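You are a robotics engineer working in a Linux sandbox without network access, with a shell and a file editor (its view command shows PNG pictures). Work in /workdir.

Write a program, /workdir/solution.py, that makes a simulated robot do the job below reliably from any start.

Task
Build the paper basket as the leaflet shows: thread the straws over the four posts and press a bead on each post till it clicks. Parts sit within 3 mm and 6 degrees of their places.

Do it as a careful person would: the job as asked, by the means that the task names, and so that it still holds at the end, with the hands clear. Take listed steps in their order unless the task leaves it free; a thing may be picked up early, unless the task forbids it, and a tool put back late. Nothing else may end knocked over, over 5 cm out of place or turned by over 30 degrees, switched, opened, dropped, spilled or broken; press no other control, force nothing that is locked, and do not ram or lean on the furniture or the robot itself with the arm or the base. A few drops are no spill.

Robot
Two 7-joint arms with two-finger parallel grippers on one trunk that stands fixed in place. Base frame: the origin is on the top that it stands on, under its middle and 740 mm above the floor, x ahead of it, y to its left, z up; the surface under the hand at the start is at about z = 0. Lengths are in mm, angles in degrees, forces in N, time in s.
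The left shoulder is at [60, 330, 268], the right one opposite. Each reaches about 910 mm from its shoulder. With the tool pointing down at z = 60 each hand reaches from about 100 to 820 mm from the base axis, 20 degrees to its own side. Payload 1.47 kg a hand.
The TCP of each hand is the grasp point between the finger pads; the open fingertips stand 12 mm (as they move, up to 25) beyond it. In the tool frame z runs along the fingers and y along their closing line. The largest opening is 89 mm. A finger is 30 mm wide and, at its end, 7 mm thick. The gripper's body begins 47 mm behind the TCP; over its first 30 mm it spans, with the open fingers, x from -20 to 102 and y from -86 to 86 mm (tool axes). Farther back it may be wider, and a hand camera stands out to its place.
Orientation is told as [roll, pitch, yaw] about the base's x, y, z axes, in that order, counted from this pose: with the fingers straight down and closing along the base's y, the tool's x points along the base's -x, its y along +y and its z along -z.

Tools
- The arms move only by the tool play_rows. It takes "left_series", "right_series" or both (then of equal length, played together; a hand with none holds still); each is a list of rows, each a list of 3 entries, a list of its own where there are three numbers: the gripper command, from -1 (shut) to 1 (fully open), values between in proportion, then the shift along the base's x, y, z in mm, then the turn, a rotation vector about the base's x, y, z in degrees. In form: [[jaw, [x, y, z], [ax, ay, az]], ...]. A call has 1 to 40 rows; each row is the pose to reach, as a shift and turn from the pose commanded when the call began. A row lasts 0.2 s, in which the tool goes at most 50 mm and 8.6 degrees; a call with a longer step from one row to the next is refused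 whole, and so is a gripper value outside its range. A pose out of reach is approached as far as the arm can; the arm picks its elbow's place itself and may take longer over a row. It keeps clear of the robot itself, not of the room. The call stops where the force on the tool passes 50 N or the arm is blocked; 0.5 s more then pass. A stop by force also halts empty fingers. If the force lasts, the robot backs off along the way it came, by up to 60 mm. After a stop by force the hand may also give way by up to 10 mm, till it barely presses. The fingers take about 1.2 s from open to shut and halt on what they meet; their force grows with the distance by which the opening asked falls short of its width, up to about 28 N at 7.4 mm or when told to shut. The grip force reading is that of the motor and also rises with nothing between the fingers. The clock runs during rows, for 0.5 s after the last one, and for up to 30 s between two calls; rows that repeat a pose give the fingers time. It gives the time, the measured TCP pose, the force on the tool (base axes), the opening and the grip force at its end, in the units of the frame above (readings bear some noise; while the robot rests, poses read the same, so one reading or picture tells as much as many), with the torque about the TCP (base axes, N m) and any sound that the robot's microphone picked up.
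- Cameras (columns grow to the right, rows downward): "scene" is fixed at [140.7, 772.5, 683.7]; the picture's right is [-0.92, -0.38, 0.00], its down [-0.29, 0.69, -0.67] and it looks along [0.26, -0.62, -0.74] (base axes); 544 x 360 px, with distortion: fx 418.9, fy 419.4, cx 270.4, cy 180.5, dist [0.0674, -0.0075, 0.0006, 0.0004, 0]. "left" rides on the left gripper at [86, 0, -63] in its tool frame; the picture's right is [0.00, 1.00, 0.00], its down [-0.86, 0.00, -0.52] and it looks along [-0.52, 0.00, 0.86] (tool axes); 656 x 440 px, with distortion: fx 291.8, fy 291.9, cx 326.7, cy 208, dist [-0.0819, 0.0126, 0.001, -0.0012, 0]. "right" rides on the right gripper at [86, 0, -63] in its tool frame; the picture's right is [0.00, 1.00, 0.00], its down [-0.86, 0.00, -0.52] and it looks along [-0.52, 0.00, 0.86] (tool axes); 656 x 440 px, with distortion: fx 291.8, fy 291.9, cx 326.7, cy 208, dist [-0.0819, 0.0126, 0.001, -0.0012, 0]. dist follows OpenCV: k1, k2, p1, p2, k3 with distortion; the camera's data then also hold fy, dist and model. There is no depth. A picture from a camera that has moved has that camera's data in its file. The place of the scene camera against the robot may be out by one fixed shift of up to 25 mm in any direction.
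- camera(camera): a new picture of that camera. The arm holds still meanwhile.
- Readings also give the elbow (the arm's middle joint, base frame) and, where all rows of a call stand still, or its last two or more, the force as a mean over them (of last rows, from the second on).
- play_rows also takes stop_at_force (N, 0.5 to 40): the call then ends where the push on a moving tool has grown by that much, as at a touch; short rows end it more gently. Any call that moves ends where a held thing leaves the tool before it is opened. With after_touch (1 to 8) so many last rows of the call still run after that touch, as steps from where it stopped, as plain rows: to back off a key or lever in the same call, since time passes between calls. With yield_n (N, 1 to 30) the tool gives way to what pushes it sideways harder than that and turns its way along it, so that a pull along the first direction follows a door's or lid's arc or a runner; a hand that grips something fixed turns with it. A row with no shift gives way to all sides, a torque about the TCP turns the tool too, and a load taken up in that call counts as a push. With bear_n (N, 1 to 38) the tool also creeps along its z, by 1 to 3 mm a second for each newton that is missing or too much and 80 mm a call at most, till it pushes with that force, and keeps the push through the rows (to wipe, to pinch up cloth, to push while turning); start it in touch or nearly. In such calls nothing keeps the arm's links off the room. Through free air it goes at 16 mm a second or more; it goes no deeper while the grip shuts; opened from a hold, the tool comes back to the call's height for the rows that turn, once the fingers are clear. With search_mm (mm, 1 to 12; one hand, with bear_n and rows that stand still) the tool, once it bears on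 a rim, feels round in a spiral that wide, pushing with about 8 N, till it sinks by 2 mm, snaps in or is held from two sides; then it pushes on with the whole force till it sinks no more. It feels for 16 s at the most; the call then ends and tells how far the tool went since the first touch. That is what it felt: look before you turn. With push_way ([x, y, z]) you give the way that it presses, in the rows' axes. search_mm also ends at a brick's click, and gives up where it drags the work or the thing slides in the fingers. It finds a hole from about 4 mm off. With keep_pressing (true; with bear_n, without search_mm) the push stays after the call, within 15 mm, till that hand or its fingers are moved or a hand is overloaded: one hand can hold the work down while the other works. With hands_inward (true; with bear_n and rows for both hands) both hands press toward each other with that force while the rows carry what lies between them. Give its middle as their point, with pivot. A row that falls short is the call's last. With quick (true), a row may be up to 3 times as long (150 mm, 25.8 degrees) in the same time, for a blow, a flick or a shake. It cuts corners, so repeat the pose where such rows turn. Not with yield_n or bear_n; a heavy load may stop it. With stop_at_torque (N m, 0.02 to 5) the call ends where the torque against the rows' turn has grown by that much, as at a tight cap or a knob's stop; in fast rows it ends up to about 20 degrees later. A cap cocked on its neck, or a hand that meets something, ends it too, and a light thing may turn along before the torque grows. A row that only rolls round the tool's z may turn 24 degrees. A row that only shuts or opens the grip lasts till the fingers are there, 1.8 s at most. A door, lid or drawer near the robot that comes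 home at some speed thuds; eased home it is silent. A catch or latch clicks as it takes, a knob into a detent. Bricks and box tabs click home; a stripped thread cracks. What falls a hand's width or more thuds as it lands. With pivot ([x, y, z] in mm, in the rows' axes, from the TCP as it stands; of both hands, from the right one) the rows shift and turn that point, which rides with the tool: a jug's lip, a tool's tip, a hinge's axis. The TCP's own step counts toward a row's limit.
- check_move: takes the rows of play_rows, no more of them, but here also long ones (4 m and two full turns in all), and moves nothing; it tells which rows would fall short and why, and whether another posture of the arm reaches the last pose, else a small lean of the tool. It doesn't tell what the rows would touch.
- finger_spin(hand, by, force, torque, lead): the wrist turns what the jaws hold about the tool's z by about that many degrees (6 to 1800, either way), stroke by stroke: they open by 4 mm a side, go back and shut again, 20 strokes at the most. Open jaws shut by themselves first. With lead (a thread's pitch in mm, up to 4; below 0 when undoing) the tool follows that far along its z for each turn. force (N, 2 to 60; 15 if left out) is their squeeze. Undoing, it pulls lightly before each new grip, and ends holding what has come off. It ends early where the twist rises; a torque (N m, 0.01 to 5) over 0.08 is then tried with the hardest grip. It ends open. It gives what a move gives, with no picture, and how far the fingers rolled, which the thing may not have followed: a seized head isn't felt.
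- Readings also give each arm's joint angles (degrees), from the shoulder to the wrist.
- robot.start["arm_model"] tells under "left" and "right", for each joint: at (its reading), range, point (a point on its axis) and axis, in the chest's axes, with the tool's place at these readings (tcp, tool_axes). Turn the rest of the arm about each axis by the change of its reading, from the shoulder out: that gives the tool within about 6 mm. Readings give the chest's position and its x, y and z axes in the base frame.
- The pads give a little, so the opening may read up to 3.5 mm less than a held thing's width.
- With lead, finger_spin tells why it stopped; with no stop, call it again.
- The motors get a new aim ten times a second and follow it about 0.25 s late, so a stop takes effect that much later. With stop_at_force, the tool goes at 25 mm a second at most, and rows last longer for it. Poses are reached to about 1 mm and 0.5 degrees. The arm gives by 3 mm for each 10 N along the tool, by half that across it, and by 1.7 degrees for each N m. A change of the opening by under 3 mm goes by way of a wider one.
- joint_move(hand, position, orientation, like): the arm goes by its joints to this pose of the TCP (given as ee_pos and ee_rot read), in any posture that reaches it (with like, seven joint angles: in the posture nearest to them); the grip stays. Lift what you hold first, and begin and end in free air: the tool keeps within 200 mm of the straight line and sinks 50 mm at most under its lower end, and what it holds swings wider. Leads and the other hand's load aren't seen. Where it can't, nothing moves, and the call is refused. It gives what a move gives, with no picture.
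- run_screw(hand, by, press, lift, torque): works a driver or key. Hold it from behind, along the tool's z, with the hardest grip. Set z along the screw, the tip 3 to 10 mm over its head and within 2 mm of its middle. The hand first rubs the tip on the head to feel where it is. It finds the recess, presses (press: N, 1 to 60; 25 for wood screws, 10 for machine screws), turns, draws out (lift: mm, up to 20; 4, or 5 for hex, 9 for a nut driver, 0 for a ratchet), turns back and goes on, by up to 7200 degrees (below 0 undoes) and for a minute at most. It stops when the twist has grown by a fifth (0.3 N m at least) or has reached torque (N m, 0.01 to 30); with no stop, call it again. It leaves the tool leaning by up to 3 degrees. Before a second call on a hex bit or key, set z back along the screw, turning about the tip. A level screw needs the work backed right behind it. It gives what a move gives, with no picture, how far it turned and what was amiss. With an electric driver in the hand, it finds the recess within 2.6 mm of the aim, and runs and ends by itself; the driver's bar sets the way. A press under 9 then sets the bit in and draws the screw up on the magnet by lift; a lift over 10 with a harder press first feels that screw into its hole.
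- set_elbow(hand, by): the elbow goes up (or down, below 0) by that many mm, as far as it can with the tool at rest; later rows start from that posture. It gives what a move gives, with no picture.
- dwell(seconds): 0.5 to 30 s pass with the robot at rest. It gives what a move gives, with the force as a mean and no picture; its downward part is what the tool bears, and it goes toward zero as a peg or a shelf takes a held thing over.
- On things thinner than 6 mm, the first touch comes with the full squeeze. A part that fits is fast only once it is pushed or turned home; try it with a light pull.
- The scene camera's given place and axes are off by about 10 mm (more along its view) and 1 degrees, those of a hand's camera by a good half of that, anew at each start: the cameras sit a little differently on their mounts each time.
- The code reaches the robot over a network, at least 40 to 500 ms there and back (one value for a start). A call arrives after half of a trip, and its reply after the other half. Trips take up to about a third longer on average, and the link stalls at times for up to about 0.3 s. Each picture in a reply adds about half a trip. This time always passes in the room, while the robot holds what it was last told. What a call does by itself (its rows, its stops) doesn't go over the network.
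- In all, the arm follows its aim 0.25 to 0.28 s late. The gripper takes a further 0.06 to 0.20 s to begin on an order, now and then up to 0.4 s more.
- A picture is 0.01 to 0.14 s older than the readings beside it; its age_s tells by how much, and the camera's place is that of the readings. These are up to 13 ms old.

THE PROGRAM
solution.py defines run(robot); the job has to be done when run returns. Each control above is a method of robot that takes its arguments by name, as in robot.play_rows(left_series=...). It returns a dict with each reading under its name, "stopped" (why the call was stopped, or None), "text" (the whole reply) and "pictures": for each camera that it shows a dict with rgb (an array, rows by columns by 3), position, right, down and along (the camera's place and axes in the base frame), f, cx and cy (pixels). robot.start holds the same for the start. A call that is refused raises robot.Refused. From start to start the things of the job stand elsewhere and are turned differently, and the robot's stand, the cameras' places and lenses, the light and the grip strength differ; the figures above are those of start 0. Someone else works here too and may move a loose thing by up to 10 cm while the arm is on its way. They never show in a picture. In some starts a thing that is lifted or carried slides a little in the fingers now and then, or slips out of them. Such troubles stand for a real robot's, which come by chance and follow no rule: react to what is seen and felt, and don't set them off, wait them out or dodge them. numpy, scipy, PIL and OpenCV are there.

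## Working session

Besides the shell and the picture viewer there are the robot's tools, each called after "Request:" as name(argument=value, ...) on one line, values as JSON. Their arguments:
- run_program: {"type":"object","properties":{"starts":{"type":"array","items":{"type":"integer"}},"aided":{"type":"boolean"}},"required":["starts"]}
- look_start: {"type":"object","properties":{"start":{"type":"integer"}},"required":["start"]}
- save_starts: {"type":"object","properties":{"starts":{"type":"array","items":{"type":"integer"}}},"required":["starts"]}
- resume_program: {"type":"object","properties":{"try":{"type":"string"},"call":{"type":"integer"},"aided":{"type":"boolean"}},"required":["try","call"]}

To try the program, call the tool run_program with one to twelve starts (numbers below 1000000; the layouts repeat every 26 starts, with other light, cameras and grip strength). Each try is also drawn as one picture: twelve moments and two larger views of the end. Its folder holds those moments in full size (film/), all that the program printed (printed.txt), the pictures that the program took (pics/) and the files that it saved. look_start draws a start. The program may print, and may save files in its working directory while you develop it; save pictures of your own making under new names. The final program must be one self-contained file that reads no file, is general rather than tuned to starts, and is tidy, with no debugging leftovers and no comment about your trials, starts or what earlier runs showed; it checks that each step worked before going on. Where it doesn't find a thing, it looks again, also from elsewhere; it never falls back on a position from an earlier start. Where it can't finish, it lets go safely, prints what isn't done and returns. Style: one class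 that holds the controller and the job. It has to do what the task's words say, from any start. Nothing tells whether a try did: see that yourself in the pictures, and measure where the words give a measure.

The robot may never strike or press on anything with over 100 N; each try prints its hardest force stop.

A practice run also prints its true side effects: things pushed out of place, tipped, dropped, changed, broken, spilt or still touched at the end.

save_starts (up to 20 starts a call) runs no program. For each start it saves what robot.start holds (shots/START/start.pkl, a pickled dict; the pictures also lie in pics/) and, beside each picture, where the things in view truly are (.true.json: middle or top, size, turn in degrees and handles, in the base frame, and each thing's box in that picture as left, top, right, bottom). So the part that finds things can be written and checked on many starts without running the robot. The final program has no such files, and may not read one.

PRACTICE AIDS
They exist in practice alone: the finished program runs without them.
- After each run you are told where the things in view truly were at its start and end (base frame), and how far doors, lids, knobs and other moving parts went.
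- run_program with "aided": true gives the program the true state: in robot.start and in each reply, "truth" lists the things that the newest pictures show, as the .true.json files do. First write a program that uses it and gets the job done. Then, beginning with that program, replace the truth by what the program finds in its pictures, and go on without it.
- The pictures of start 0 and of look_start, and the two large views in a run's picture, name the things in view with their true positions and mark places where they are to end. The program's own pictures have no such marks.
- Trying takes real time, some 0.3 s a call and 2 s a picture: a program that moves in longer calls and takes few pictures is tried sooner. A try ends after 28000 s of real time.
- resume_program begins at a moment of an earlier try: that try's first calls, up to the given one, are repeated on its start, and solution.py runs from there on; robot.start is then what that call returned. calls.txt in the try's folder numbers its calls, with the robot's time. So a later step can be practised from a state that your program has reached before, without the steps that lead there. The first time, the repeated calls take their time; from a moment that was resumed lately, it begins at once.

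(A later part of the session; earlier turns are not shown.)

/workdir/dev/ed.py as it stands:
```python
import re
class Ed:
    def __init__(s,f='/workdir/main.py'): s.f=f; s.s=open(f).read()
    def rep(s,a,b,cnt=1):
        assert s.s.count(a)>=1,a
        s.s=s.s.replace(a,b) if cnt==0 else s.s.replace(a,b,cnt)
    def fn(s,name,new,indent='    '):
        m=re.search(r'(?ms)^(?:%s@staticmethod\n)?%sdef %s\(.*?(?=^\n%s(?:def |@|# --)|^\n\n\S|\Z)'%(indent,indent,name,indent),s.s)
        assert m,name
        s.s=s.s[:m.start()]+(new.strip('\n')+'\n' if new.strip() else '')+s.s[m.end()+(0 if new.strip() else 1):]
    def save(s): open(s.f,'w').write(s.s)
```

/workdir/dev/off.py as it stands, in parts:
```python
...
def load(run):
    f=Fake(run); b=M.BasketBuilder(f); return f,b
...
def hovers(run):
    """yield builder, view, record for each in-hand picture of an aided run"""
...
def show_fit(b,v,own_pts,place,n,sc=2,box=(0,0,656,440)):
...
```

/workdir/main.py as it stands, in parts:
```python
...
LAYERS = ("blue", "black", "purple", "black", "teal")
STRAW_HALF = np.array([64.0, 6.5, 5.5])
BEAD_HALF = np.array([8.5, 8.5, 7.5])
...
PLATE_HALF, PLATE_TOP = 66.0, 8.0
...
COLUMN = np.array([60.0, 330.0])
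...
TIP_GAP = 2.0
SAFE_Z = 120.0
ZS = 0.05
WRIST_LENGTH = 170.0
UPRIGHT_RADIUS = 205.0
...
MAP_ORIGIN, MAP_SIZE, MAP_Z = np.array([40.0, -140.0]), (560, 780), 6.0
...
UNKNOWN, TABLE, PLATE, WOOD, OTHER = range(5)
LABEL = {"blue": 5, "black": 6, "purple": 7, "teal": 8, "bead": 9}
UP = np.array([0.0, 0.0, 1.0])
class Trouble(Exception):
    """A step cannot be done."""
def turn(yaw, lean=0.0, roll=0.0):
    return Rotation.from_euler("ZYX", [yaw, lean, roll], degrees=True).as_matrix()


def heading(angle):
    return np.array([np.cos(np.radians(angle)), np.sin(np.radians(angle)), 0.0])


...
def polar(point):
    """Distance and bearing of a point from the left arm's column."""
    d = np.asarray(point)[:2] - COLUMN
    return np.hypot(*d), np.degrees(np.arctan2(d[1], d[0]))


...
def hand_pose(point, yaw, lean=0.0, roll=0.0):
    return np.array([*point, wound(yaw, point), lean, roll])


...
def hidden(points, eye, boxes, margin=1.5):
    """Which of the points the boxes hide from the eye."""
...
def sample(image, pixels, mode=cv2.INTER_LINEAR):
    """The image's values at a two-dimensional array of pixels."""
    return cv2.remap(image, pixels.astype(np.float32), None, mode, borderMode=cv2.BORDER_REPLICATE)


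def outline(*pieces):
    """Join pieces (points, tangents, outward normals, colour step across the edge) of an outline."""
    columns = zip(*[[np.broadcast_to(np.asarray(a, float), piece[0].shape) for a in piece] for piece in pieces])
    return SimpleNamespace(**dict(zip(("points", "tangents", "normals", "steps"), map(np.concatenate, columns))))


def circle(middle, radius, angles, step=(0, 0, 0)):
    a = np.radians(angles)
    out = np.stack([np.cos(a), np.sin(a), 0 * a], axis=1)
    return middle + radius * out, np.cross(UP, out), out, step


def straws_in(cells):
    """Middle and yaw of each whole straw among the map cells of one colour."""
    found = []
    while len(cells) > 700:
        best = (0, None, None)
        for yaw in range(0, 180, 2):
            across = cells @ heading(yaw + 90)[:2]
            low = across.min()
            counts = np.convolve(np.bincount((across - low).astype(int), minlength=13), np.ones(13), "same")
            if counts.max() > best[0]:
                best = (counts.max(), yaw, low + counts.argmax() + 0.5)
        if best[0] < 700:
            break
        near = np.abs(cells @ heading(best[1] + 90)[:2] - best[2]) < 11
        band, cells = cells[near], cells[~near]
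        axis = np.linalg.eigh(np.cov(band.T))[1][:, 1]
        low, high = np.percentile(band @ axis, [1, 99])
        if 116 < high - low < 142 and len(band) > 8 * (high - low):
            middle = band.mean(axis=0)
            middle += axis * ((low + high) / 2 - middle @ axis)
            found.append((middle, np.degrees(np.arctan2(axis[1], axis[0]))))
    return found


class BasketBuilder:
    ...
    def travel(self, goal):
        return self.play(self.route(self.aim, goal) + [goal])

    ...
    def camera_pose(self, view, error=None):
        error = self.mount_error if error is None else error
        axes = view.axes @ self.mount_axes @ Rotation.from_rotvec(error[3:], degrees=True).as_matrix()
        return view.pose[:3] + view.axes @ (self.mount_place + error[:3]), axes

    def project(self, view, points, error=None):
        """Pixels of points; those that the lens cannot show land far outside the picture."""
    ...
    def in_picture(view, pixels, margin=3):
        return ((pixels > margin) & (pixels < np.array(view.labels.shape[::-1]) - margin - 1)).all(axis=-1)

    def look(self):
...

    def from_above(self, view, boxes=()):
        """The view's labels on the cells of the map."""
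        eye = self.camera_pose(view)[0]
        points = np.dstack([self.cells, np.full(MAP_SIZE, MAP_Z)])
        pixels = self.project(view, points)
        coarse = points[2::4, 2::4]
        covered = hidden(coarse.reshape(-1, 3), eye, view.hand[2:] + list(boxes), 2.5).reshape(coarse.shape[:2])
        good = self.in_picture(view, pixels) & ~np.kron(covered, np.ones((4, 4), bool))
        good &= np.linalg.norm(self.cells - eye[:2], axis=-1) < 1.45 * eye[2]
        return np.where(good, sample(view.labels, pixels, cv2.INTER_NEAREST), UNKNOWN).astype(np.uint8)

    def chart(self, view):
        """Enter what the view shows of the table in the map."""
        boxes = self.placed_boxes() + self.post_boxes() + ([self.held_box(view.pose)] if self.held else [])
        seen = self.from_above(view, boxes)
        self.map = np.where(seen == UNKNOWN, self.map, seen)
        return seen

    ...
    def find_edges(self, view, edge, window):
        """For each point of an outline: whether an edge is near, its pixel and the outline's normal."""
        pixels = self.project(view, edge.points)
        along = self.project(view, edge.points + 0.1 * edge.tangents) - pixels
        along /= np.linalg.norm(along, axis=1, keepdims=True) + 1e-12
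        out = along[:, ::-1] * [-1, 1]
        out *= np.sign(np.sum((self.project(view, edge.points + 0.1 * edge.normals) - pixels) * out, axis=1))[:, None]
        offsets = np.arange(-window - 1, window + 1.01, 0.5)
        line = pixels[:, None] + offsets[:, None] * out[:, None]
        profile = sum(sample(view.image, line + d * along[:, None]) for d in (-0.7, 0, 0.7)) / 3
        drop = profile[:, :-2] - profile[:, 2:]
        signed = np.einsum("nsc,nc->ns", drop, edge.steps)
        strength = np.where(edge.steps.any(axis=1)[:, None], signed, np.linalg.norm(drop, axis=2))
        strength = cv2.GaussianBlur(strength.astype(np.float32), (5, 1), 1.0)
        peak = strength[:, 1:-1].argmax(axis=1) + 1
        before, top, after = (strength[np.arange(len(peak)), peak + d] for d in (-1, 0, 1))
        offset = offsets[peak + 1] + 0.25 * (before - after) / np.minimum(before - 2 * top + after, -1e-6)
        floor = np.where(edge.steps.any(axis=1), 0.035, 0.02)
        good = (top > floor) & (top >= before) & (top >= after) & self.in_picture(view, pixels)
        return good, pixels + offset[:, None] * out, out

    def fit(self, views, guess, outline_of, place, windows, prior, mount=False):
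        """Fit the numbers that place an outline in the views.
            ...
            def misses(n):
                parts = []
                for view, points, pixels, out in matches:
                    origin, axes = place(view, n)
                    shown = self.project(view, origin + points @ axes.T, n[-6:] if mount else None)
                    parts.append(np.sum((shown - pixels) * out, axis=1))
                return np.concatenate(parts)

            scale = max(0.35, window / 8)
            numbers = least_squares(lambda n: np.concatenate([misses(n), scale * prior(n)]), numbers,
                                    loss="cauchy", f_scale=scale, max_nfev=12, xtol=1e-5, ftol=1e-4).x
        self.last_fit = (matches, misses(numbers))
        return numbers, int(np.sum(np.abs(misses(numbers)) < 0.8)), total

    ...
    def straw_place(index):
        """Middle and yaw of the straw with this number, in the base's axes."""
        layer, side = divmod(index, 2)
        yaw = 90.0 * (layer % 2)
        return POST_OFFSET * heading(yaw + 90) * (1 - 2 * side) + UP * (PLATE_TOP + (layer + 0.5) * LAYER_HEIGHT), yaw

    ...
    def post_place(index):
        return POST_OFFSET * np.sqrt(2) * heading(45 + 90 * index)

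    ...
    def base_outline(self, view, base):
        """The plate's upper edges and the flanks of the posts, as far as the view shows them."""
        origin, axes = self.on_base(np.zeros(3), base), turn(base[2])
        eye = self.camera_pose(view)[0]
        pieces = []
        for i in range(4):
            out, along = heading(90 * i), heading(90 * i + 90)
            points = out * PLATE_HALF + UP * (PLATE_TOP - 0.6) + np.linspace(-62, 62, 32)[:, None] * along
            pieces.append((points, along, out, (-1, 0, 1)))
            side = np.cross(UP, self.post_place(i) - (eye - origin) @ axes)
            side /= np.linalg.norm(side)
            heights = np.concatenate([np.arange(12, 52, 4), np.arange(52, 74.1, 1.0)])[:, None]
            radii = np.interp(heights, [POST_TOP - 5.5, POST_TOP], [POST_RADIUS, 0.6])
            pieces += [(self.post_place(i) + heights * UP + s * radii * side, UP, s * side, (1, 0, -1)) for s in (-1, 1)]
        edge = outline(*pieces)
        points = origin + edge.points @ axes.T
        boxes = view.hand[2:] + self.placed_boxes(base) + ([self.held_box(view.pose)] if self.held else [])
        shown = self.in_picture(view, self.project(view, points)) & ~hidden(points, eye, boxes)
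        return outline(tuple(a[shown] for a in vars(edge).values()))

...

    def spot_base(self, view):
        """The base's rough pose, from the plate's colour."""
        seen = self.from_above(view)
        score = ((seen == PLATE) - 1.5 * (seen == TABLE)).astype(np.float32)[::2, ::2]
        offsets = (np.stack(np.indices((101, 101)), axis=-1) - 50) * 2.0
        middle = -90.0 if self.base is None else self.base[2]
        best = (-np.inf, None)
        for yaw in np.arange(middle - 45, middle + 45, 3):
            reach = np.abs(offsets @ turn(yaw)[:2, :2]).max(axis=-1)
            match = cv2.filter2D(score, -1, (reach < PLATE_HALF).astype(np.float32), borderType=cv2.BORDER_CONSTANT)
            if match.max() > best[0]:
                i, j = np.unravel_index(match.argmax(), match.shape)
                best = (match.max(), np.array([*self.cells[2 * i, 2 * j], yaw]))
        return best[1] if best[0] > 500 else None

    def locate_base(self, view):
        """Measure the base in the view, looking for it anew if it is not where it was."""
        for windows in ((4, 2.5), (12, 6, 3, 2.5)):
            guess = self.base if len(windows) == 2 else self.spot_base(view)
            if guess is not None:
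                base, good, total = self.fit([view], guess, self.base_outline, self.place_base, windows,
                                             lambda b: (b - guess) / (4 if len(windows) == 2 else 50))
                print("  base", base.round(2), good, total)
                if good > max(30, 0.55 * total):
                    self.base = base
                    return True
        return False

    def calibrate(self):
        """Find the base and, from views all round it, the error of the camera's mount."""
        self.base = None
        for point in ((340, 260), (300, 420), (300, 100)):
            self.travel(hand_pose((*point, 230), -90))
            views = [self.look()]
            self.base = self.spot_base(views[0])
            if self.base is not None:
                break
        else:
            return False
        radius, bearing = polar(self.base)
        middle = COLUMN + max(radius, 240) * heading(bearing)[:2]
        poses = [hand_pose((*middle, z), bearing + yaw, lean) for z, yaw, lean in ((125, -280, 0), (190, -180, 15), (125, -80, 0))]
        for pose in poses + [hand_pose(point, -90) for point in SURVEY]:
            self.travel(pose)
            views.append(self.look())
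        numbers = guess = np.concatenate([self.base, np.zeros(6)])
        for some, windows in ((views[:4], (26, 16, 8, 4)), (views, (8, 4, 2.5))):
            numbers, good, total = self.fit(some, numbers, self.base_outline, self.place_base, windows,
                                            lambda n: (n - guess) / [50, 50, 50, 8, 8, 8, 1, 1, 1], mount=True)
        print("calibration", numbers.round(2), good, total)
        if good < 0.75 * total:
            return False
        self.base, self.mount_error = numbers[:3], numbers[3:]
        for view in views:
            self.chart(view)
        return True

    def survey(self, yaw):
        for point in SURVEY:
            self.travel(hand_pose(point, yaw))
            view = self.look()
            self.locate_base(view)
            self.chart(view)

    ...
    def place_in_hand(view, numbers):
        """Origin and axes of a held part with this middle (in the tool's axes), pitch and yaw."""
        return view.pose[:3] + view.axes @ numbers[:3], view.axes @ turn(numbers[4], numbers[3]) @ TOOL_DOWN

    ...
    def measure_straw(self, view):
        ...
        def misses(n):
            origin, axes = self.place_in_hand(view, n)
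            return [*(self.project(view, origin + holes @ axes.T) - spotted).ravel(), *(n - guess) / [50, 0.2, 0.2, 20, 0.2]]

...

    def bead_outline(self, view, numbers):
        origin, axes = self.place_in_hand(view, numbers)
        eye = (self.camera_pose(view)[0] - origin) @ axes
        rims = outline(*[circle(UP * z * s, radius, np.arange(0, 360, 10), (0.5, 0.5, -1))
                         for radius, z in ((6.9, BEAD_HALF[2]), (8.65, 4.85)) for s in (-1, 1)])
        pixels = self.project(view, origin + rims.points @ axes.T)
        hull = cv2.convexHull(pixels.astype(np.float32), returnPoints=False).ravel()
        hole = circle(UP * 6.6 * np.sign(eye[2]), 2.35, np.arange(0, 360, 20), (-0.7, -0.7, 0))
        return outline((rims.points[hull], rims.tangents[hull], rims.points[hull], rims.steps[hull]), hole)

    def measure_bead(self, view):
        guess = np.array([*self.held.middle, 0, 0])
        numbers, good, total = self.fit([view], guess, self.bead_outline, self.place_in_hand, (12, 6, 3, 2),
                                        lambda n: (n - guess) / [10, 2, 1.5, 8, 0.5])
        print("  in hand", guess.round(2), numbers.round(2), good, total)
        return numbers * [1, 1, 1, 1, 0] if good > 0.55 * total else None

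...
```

View /workdir/dev/a.png

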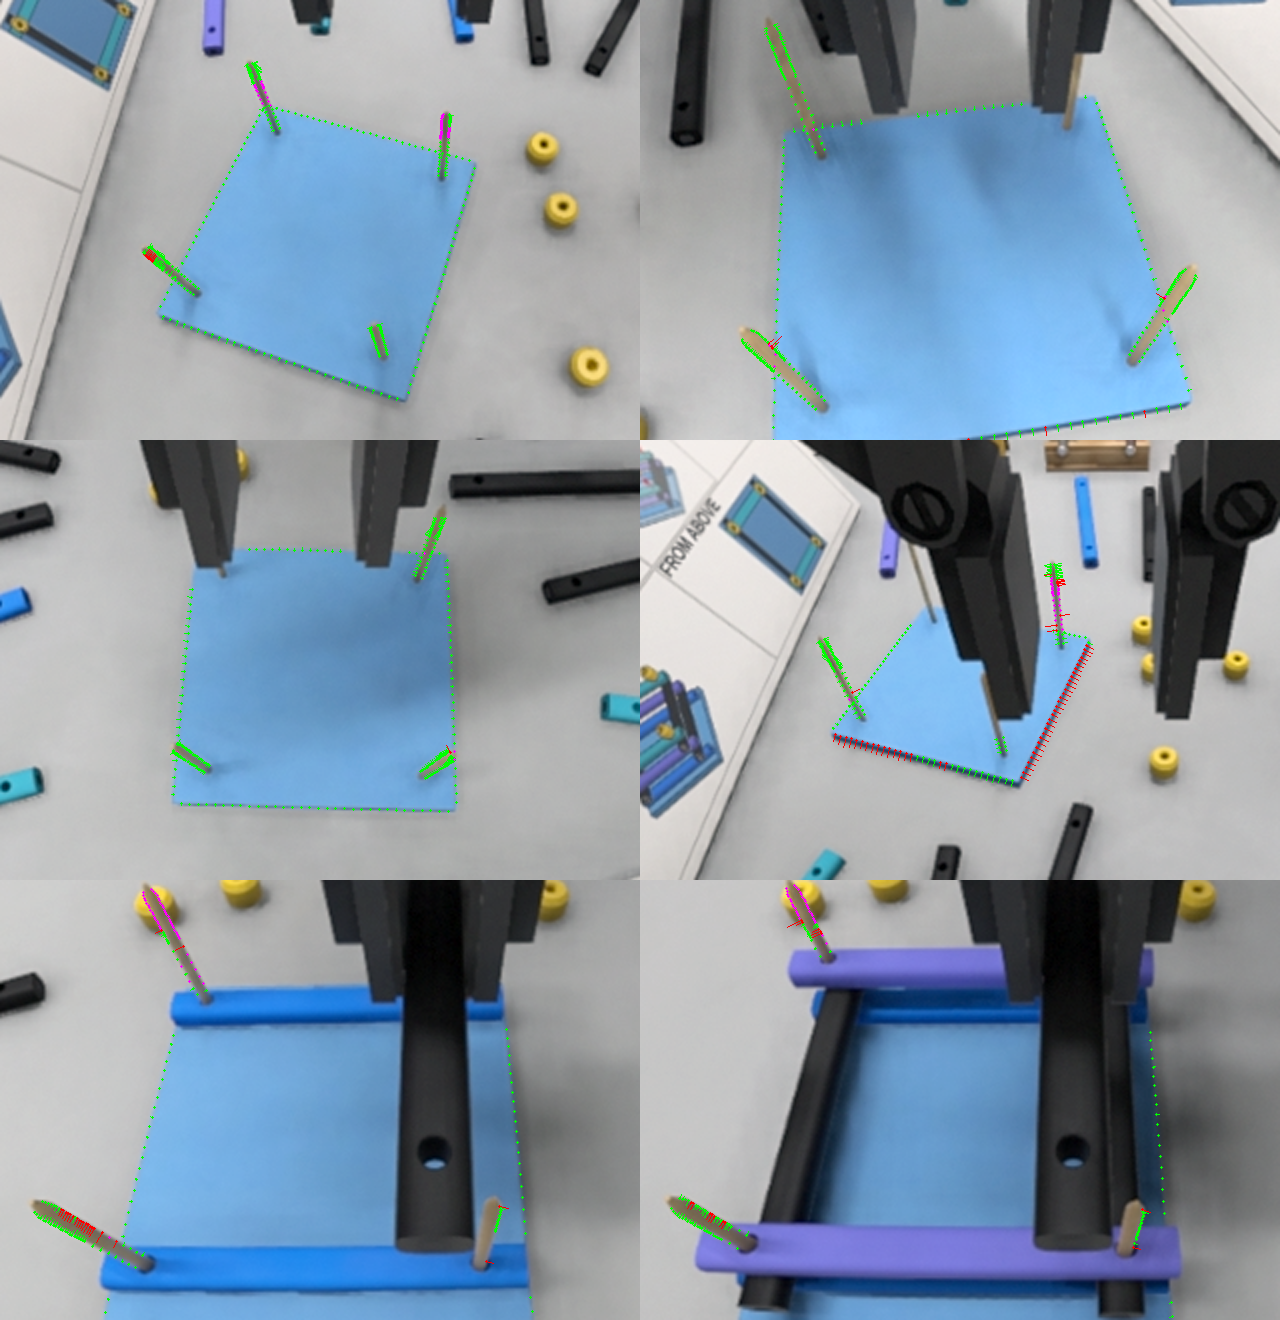

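```bash
cd /workdir/dev; python3 - <<'E'
from ed import *
e=Ed()
e.rep('ZS = 0.05\n',''); e.rep('ZS, 5','0.05, 5')
e.rep('''            pieces.append((points, along, out, (-1, 0, 1)))
            side = np.cross(UP, self.post_place(i) - (eye - origin) @ axes)
''','''            rays = points - (eye - origin) @ axes
            face = -view.lens["f"] * PLATE_TOP * (rays @ out) / np.sum(rays ** 2, axis=1)
            pieces.append((points[(face < 0.8) | (face > 4)], along, out, (-1, 0, 1)))
            side = np.cross(UP, self.post_place(i) - (eye - origin) @ axes)
''')
e.rep('''        """The plate's upper edges and the flanks of the posts, as far as the view shows them."""''',
'''        """The flanks of the posts and the plate's upper edges (unless a narrow face blurs them) in the view."""''')
e.rep('''        floor = np.where(edge.steps.any(axis=1), 0.035, 0.02)
        good = (top > floor)''','''        good = (top > 0.02)''')
e.fn('from_above','''
    def from_above(self, view, z, boxes=(), step=1):
        """The view's labels on the cells of the map, lifted to a height."""
        eye = self.camera_pose(view)[0]
        cells = self.cells[::step, ::step]
        points = np.dstack([cells, np.full(cells.shape[:2], z)])
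        pixels = self.project(view, points)
        coarse = points[::2, ::2]
        covered = hidden(coarse.reshape(-1, 3), eye, view.hand[2:] + list(boxes), 2.5).reshape(coarse.shape[:2])
        good = self.in_picture(view, pixels) & ~np.kron(covered, np.ones((2, 2), bool))
        good &= np.linalg.norm(cells - eye[:2], axis=-1) < 1.45 * eye[2]
        return np.where(good, sample(view.labels, pixels, cv2.INTER_NEAREST), UNKNOWN).astype(np.uint8)
''')
e.rep('seen = self.from_above(view, boxes)','seen = self.from_above(view, MAP_Z, boxes)')
e.fn('spot_base','''
    def spot_base(self, view):
        """The base's rough pose, from the colours of the plate and of the uppermost straws."""
        patches = [(PLATE, 1, UP * PLATE_TOP, 0.0, (PLATE_HALF, PLATE_HALF))]
        patches += [(LABEL[LAYERS[i // 2]], 3, *self.straw_place(i), STRAW_HALF[:2])
                    for i in range(min(len(self.placed), STRAWS))][-4:]
        scores = []
        for label, weight, middle, _, _ in patches:
            seen = self.from_above(view, middle[2], step=2)
            scores.append(weight * ((seen == label) - 1.5 * (seen == TABLE)).astype(np.float32))
        offsets = (np.stack(np.indices((101, 101)), axis=-1) - 50) * 2.0
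        best = (500, None)
        for yaw in np.arange(-45, 45, 3) + (-90.0 if self.base is None else self.base[2]):
            match = 0
            for score, (_, _, middle, own_yaw, half) in zip(scores, patches):
                inside = np.abs((offsets @ turn(yaw)[:2, :2] - middle[:2]) @ turn(own_yaw)[:2, :2]) < half
                match += cv2.filter2D(score, -1, inside.all(axis=-1).astype(np.float32), borderType=cv2.BORDER_CONSTANT)
            if match.max() > best[0]:
                i, j = np.unravel_index(match.argmax(), match.shape)
                best = (match.max(), np.array([*self.cells[2 * i, 2 * j], yaw]))
        return best[1]
''')
e.rep('STRAW_HALF = np','STRAWS = 2 * len(LAYERS)\nSTRAW_HALF = np')
e.fn('locate_base','''
    def locate_base(self, view, guess):
        """Measure the base in the view; tells whether it is within a few mm of the guess."""
        best = (0.6, None)
        for windows in ((4, 2.5), (12, 6, 3, 2.5)):
            base, good, total = self.fit([view], guess, self.base_outline, self.place_base, windows, lambda b: (b - guess) / 5)
            print("  base", base.round(2), good, total)
            if good > 25 and good / total > best[0]:
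                best = (good / total, base)
            if best[0] > 0.85:
                break
        if best[1] is not None:
            self.base = best[1]
        return best[1] is not None

    def find_base(self):
        """Look for the base anew, from above and from several sides."""
        for yaw in (-90, -270, -180):
            radius, bearing = polar(self.base)
            self.travel(hand_pose((*(COLUMN + max(radius, 240) * heading(bearing)[:2]), 190), bearing + yaw, 15))
            view = self.look()
            guess = self.spot_base(view)
            if guess is not None and self.locate_base(view, guess):
                self.chart(view)
                return
        raise Trouble("the base was lost from sight")
''')
e.rep('''            self.locate_base(view)
            self.chart(view)''','''            self.chart(view)''')
e.rep('[10, 2, 1.5, 8, 0.5]','[20, 2, 0.05, 8, 0.5]')
e.save()
E
cat > t9.py <<'E'
from off import *
from main import *
import io,contextlib,sys,time
for s in (3,5,11,16):
    f,b=load(f'/workdir/runs/011_start{s}')
    vs=[view(b,k) for k in range(1,7)]
    b.base=b.spot_base(vs[0]); numbers=guess=np.r_[b.base,np.zeros(6)]
    for some, windows in ((vs[:4], (26, 16, 8, 4)), (vs, (8, 4, 2.5))):
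        numbers, good, total = b.fit(some, numbers, b.base_outline, b.place_base, windows, lambda n: (n - guess) / [50, 50, 50, 8, 8, 8, 1, 1, 1], mount=True)
    print(s,numbers,good,total)
    E=[];seen=set()
    for b,v,r in hovers(f'/workdir/runs/011_start{s}'):
        if (r.part,r.guess[0]) in seen: continue
        seen.add((r.part,r.guess[0]))
        b.mount_error=numbers[3:]
        with contextlib.redirect_stdout(io.StringIO()) as o:
            n=b.measure_straw(v) if r.part<10 else b.measure_bead(v)
            g=o.getvalue().split()[-2:]
            t=time.time(); sp=b.spot_base(v); t=time.time()-t
            ok=b.locate_base(v,r.base+[3,-2,1])
        eb=np.r_[b.base[:2]-r.base[:2],0]@v.axes
        E.append(np.r_[n[:3]-r.true,n[3:],eb[:2]])
        if r.part>=8: print(' ',r.part,r.kind[:4],E[-1],g,ok,o.getvalue().split()[-2:],'spot',None if sp is None else sp-r.base,round(t,1))
    print('straws mean',np.mean(E[:10],0),'sd',np.std(E[:10],0)); print('beads mean',np.mean(E[10:],0),'sd',np.std(E[10:],0))
E
python3 t9.py
```

```text
3 [ 385.39  242.3  -107.47   10.26   -4.3    -6.37   -0.11   -0.2     0.09] 1433 1560
  8 teal [-1.31  0.6  -0.3   0.12 -0.05  0.18  0.26] ['58', '63'] True ['148', '148'] spot [-1. -1.  0.] 3.9
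  9 teal [-0.17  0.53 -0.21 -0.47 -0.11 -0.28  0.73] ['60', '63'] True ['62', '62'] spot [-1. -1.  0.] 3.6
  10 bead [-0.8   0.36  0.24  0.2   0.    1.71 -0.3 ] ['52', '60'] True ['66', '93'] spot [ 0. -1.  0.] 3.8
  11 bead [-0.96 -0.19  0.24 -2.86 -0.   -0.6  -0.44] ['37', '60'] True ['74', '82'] spot [0. 1. 0.] 4.0
  11 bead [-1.53 -0.12 -0.13 -1.2   0.   -0.69 -0.35] ['43', '60'] True ['74', '83'] spot [0. 1. 0.] 3.9
  11 bead [-1.15  0.48  0.53 -1.92 -0.   -0.59 -0.24] ['42', '60'] True ['77', '83'] spot [0. 1. 0.] 3.5
  12 bead [-1.27  0.19 -0.48  0.52 -0.    2.69  0.08] ['40', '60'] True ['62', '68'] spot [0. 2. 0.] 3.7
  12 bead [-1.52  0.43  1.32  0.18  0.    3.2   0.11] ['48', '60'] True ['68', '71'] spot [0. 2. 0.] 3.5
  12 bead [-1.05  0.16 -0.18  0.62 -0.    2.64  0.19] ['44', '60'] True ['64', '71'] spot [0. 2. 0.] 3.5
  12 bead [-1.01  0.14  0.01  1.45  0.    2.42 -0.02] ['45', '60'] True ['64', '71'] spot [0. 2. 0.] 3.6
straws mean [-0.81  0.2   0.05 -0.15 -0.07 -0.24  0.02] sd [0.44 0.24 0.18 0.18 0.05 0.39 0.34]
beads mean [-1.16  0.18  0.19 -0.38  0.    1.35 -0.12] sd [0.24 0.23 0.52 1.37 0.   1.58 0.22]
5 [310.85 236.04 -89.55   3.41  -0.15 -10.41  -0.12  -0.09   0.39] 1509 1579
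  8 teal [-0.36 -0.12 -0.4   0.44 -0.01 -0.38  0.4 ] ['61', '63'] True ['99', '104'] spot [1. 0. 0.] 3.5
  9 teal [-0.69  0.12  0.49 -0.01  0.05  0.52  0.11] ['60', '63'] True ['78', '83'] spot [1. 1. 0.] 3.5
  10 bead [-0.42  0.2   0.62  0.14 -0.    0.05 -0.21] ['40', '60'] True ['67', '83'] spot [ 0. -3.  0.] 3.4
  11 bead [-0.26 -0.45  0.02 -1.07  0.    1.73  1.92] ['36', '60'] True ['48', '64'] spot [1. 3. 0.] 3.4
  11 bead [-0.56  0.13  0.41 -0.21 -0.    1.63  0.84] ['43', '60'] True ['49', '63'] spot [0. 3. 0.] 3.6
  11 bead [-0.61 -0.16 -0.08 -0.56 -0.    1.45  0.88] ['38', '60'] True ['46', '62'] spot [0. 3. 0.] 4.1
  11 bead [-1.13  0.5   0.32 -0.99  0.    1.42  1.02] ['43', '60'] True ['46', '62'] spot [0. 3. 0.] 3.6
straws mean [-0.34 -0.13  0.1   0.01  0.01  0.1   0.14] sd [0.28 0.25 0.32 0.19 0.06 0.26 0.32]
beads mean [-0.6   0.04  0.26 -0.54  0.    1.26  0.89] sd [0.3  0.32 0.26 0.46 0.   0.61 0.68]
11 [337.49 234.9  -70.4    2.9    2.13  -3.41  -0.42   0.11   0.33] 1765 1842
  8 teal [ 0.17  0.22 -0.19 -0.2   0.22  0.31  0.14] ['60', '63'] True ['127', '128'] spot [ 1. -1.  0.] 3.5
  9 teal [-0.14  0.54  0.3  -0.43  0.15  0.52  1.06] ['59', '63'] True ['82', '82'] spot [ 0. -1.  0.] 3.4
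  10 bead [-1.69 -0.13  1.16  0.74 -0.   -0.19 -0.33] ['57', '60'] True ['74', '88'] spot [ 2. -1.  0.] 3.4
  11 bead [-0.27 -0.26  0.63 -2.69 -0.   -0.11 -0.4 ] ['51', '60'] True ['73', '73'] spot [1. 2. 0.] 3.5
  12 bead [-2.24  0.62  2.2   0.22  0.    0.    0.  ] ['53', '60'] False ['22', '42'] spot [0. 1. 0.] 3.4
  12 bead [-0.42  0.82  0.63 -3.39 -0.    4.38  0.78] ['46', '60'] True ['38', '38'] spot [-1. -1.  0.] 3.4
  12 bead [-1.02  0.07  0.03 -3.1  -0.    4.1   0.7 ] ['49', '60'] True ['33', '37'] spot [-1. -1.  0.] 3.5
  12 bead [-2.68 -0.1   1.47 -0.35 -0.    0.    0.  ] ['55', '60'] False ['21', '36'] spot [-1.  1.  0.] 3.5
straws mean [-0.07  0.18 -0.12 -0.05  0.15  0.22  0.18] sd [0.38 0.23 0.34 0.19 0.05 0.24 0.44]
beads mean [-1.39  0.17  1.02 -1.43  0.    1.36  0.13] sd [0.89 0.41 0.69 1.67 0.   2.04 0.46]
16 [384.37 247.58 -93.68   4.53  -4.7   -0.44   0.2   -0.03   0.29] 1497 1529
  8 teal [ 0.41 -0.46 -0.6  -0.02  0.05 -0.21 -0.3 ] ['62', '63'] True ['116', '134'] spot [1. 0. 0.] 3.7
  9 teal [-0.06  0.71 -0.19 -0.25  0.02 -0.4  -0.07] ['56', '63'] True ['60', '62'] spot [-1.  0.  0.] 4.1
  10 bead [-2.09  0.19  1.87  1.42 -0.    2.44 -0.49] ['53', '60'] True ['64', '103'] spot [ 1. -3.  0.] 4.4
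  11 bead [-0.36 -0.53  0.03 -3.38 -0.    0.24  0.09] ['35', '60'] True ['77', '83'] spot [0. 1. 0.] 4.4
  12 bead [-1.31 -0.23 -0.16 -1.74 -0.    5.   -0.04] ['34', '60'] True ['35', '43'] spot [-1.  1.  0.] 4.3Traceback (most recent call last):
  File "/workdir/dev/t9.py", line 22, in <module>
    E.append(np.r_[n[:3]-r.true,n[3:],eb[:2]])
                   ~^^^^
TypeError: 'NoneType' object is not subscriptable
```

```bash
cd /workdir/dev; python3 - <<'E'
from ed import *
e=Ed()
e.rep('''            numbers = least_squares(lambda n: np.concatenate([misses(n), scale * prior(n)]), numbers,
                                    loss="cauchy", f_scale=scale, max_nfev=12, xtol=1e-5, ftol=1e-4).x''',
'''            numbers = least_squares(lambda n: np.concatenate([np.arcsinh(misses(n) / scale), prior(n)]), numbers,
                                    x_scale="jac", max_nfev=12, xtol=1e-5, ftol=1e-4).x''')
e.rep('''def straws_in(cells):''','''def bead_edges(middle, eye):
    """Pieces of the outline of an upright bead as the eye sees it: its silhouette and its hole."""
    rims = outline(*[circle(middle + UP * z * s, radius, np.arange(0, 360, 10), (0.5, 0.5, -1))
                     for radius, z in ((BG[0], BEAD_HALF[2]), (BG[1], BG[2])) for s in (-1, 1)])
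    rays = (rims.points - eye) @ np.linalg.svd([middle - eye])[2].T
    hull = cv2.convexHull((1000 * rays[:, 1:] / rays[:, :1]).astype(np.float32), returnPoints=False).ravel()
    hole = circle(middle + UP * BG[3] * np.sign((eye - middle)[2]), BG[4], np.arange(0, 360, 20), (-0.7, -0.7, 0))
    return [(rims.points[hull], rims.tangents[hull], rims.points[hull] - middle, rims.steps[hull]), hole]


def straws_in(cells):''')
e.rep('SAFE_Z = 120.0','SAFE_Z = 120.0\nBG = [6.9, 8.65, 4.85, 6.6, 2.35]')
e.fn('bead_outline','''
    def bead_outline(self, view, numbers):
        origin, axes = self.place_in_hand(view, numbers)
        return outline(*bead_edges(np.zeros(3), (self.camera_pose(view)[0] - origin) @ axes))
''')
e.save()
E
cat > t10.py <<'E'
from off import *
from main import *
import copy
cal={3:[10.26,-4.3,-6.37,-0.11,-0.2,0.09],5:[3.41,-0.15,-10.41,-0.12,-0.09,0.39],11:[2.9,2.13,-3.41,-0.42,0.11,0.33],16:[4.53,-4.7,-0.44,0.2,-0.03,0.29]}
D=[]
for s in cal:
    seen=set()
    for b,v,r in hovers(f'/workdir/runs/011_start{s}'):
        if r.part<10 or (r.part,r.guess[0]) in seen: continue
        seen.add((r.part,r.guess[0])); b.mount_error=np.array(cal[s]); D.append((b,v,r))
def ev(G,free,show=False):
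    M.BG=list(G); R=[];E=[];ims=[]
    for b,v,r in D:
        g=np.r_[r.guess[:3],0,0]
        n,good,tot=b.fit([v],g,b.bead_outline,b.place_in_hand,(12,5,2.5,2),lambda n:(n-g)/([20,2,5,10,.01] if free else [20,2,.01,.01,.01]))
        R.append(np.mean(np.minimum(abs(b.last_fit[1]),1))); E.append(np.r_[n[:3]-r.true,n[3]])
        if show:
            c=b.project(v,b.place_in_hand(v,n)[0]).astype(int)
            ims.append(show_fit(b,v,b.bead_outline(v,n),b.place_in_hand,n,4,(c[0]-35,c[1]-35,c[0]+35,c[1]+35)))
    if show:
        print(np.array(E).T); print(np.mean(E,0),np.std(E,0))
        cv2.imwrite('a.png',np.vstack([np.hstack(ims[i:i+5]) for i in range(0,20,5)]))
    return np.mean(R)
G=np.array([6.9, 8.65, 4.85, 6.6, 2.35]); best=ev(G,0)
for st in (0.3,0.3,0.15,0.15,0.07):
    for j in range(5):
        for d in (st,-st):
            H=G.copy();H[j]+=d; c=ev(H,0)
            if c<best: best,G=c,H; break
    print(G,best)
ev(G,1,True);ev(G,0,True)
E
time python3 t10.py
```

```text
[6.6  8.35 4.85 6.6  2.35] 0.30676404811105346
[6.6  8.35 4.85 6.6  2.35] 0.30676404811105346
[6.6  8.35 5.   6.6  2.2 ] 0.2772890185793079
[6.6  8.35 5.   6.6  2.2 ] 0.2772890185793079
[6.67 8.28 5.07 6.6  2.2 ] 0.26512600146903237
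[[ 0.12 -1.95 -2.06 -1.8  -1.21 -0.92 -0.54 -0.46  0.06 -0.63 -0.41 -0.59 -0.83  0.25  0.18 -0.41 -0.33 -0.68 -0.81 -0.54 -1.26 -2.52 -1.67  0.23 -1.02 -1.29 -0.68]
 [ 0.26 -0.23 -0.17  0.54  0.21  0.38  0.16  0.1   0.31 -0.21  0.15 -0.04  0.42 -0.1  -0.31  0.64  0.79  0.01 -0.09  0.1  -0.43 -0.28  0.33 -0.26 -0.   -0.23 -0.58]
 [-0.58  1.37  0.55  1.28 -0.37  0.87 -0.53 -0.4   0.23  0.5   0.38  0.04  0.12 -0.71  0.35  0.44  0.69 -0.15 -0.37  0.48  1.16  1.32  1.62  0.13  0.57  0.52  0.64]
 [ 0.13  0.33  0.96  0.09  0.84 -0.01  0.41  0.99  0.43  0.55  0.19 -0.35 -0.84 -0.56 -1.68 -0.9  -1.7  -2.11 -1.62  0.42  0.4   0.74  2.27 -2.08  0.66  0.73  0.63]]
[-0.81  0.05  0.38 -0.04] [0.72 0.33 0.63 1.05]
[[-0.73 -0.69 -1.28 -0.93 -1.09 -1.38 -0.92 -0.89 -0.3  -0.15 -0.43 -0.44 -0.99 -0.36 -0.06 -0.45 -0.19 -0.82 -1.03 -0.91 -0.01 -0.92 -0.1  -0.2  -0.32 -1.29 -0.54]
 [ 0.28 -0.25 -0.19  0.51  0.2   0.4   0.18  0.1   0.33 -0.21  0.15 -0.04  0.42 -0.13 -0.32  0.64  0.77 -0.01 -0.11  0.13 -0.55 -0.28  0.26 -0.24 -0.03 -0.23 -0.59]
 [ 0.2   0.22 -0.18  0.5  -0.51  1.3  -0.2  -0.01  0.6   0.    0.39 -0.1   0.3  -0.1   0.6   0.5   0.6   0.   -0.11  0.81  0.   -0.19  0.1   0.58 -0.1   0.5   0.5 ]
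 [ 0.   -0.    0.   -0.    0.    0.    0.    0.    0.   -0.    0.   -0.   -0.    0.   -0.   -0.   -0.   -0.   -0.    0.   -0.   -0.    0.   -0.   -0.    0.    0.  ]]
[-0.65  0.04  0.23 -0.  ] [0.4  0.34 0.39 0.  ]
real	1m9.202s
user	1m8.277s
sys	0m1.148s
```

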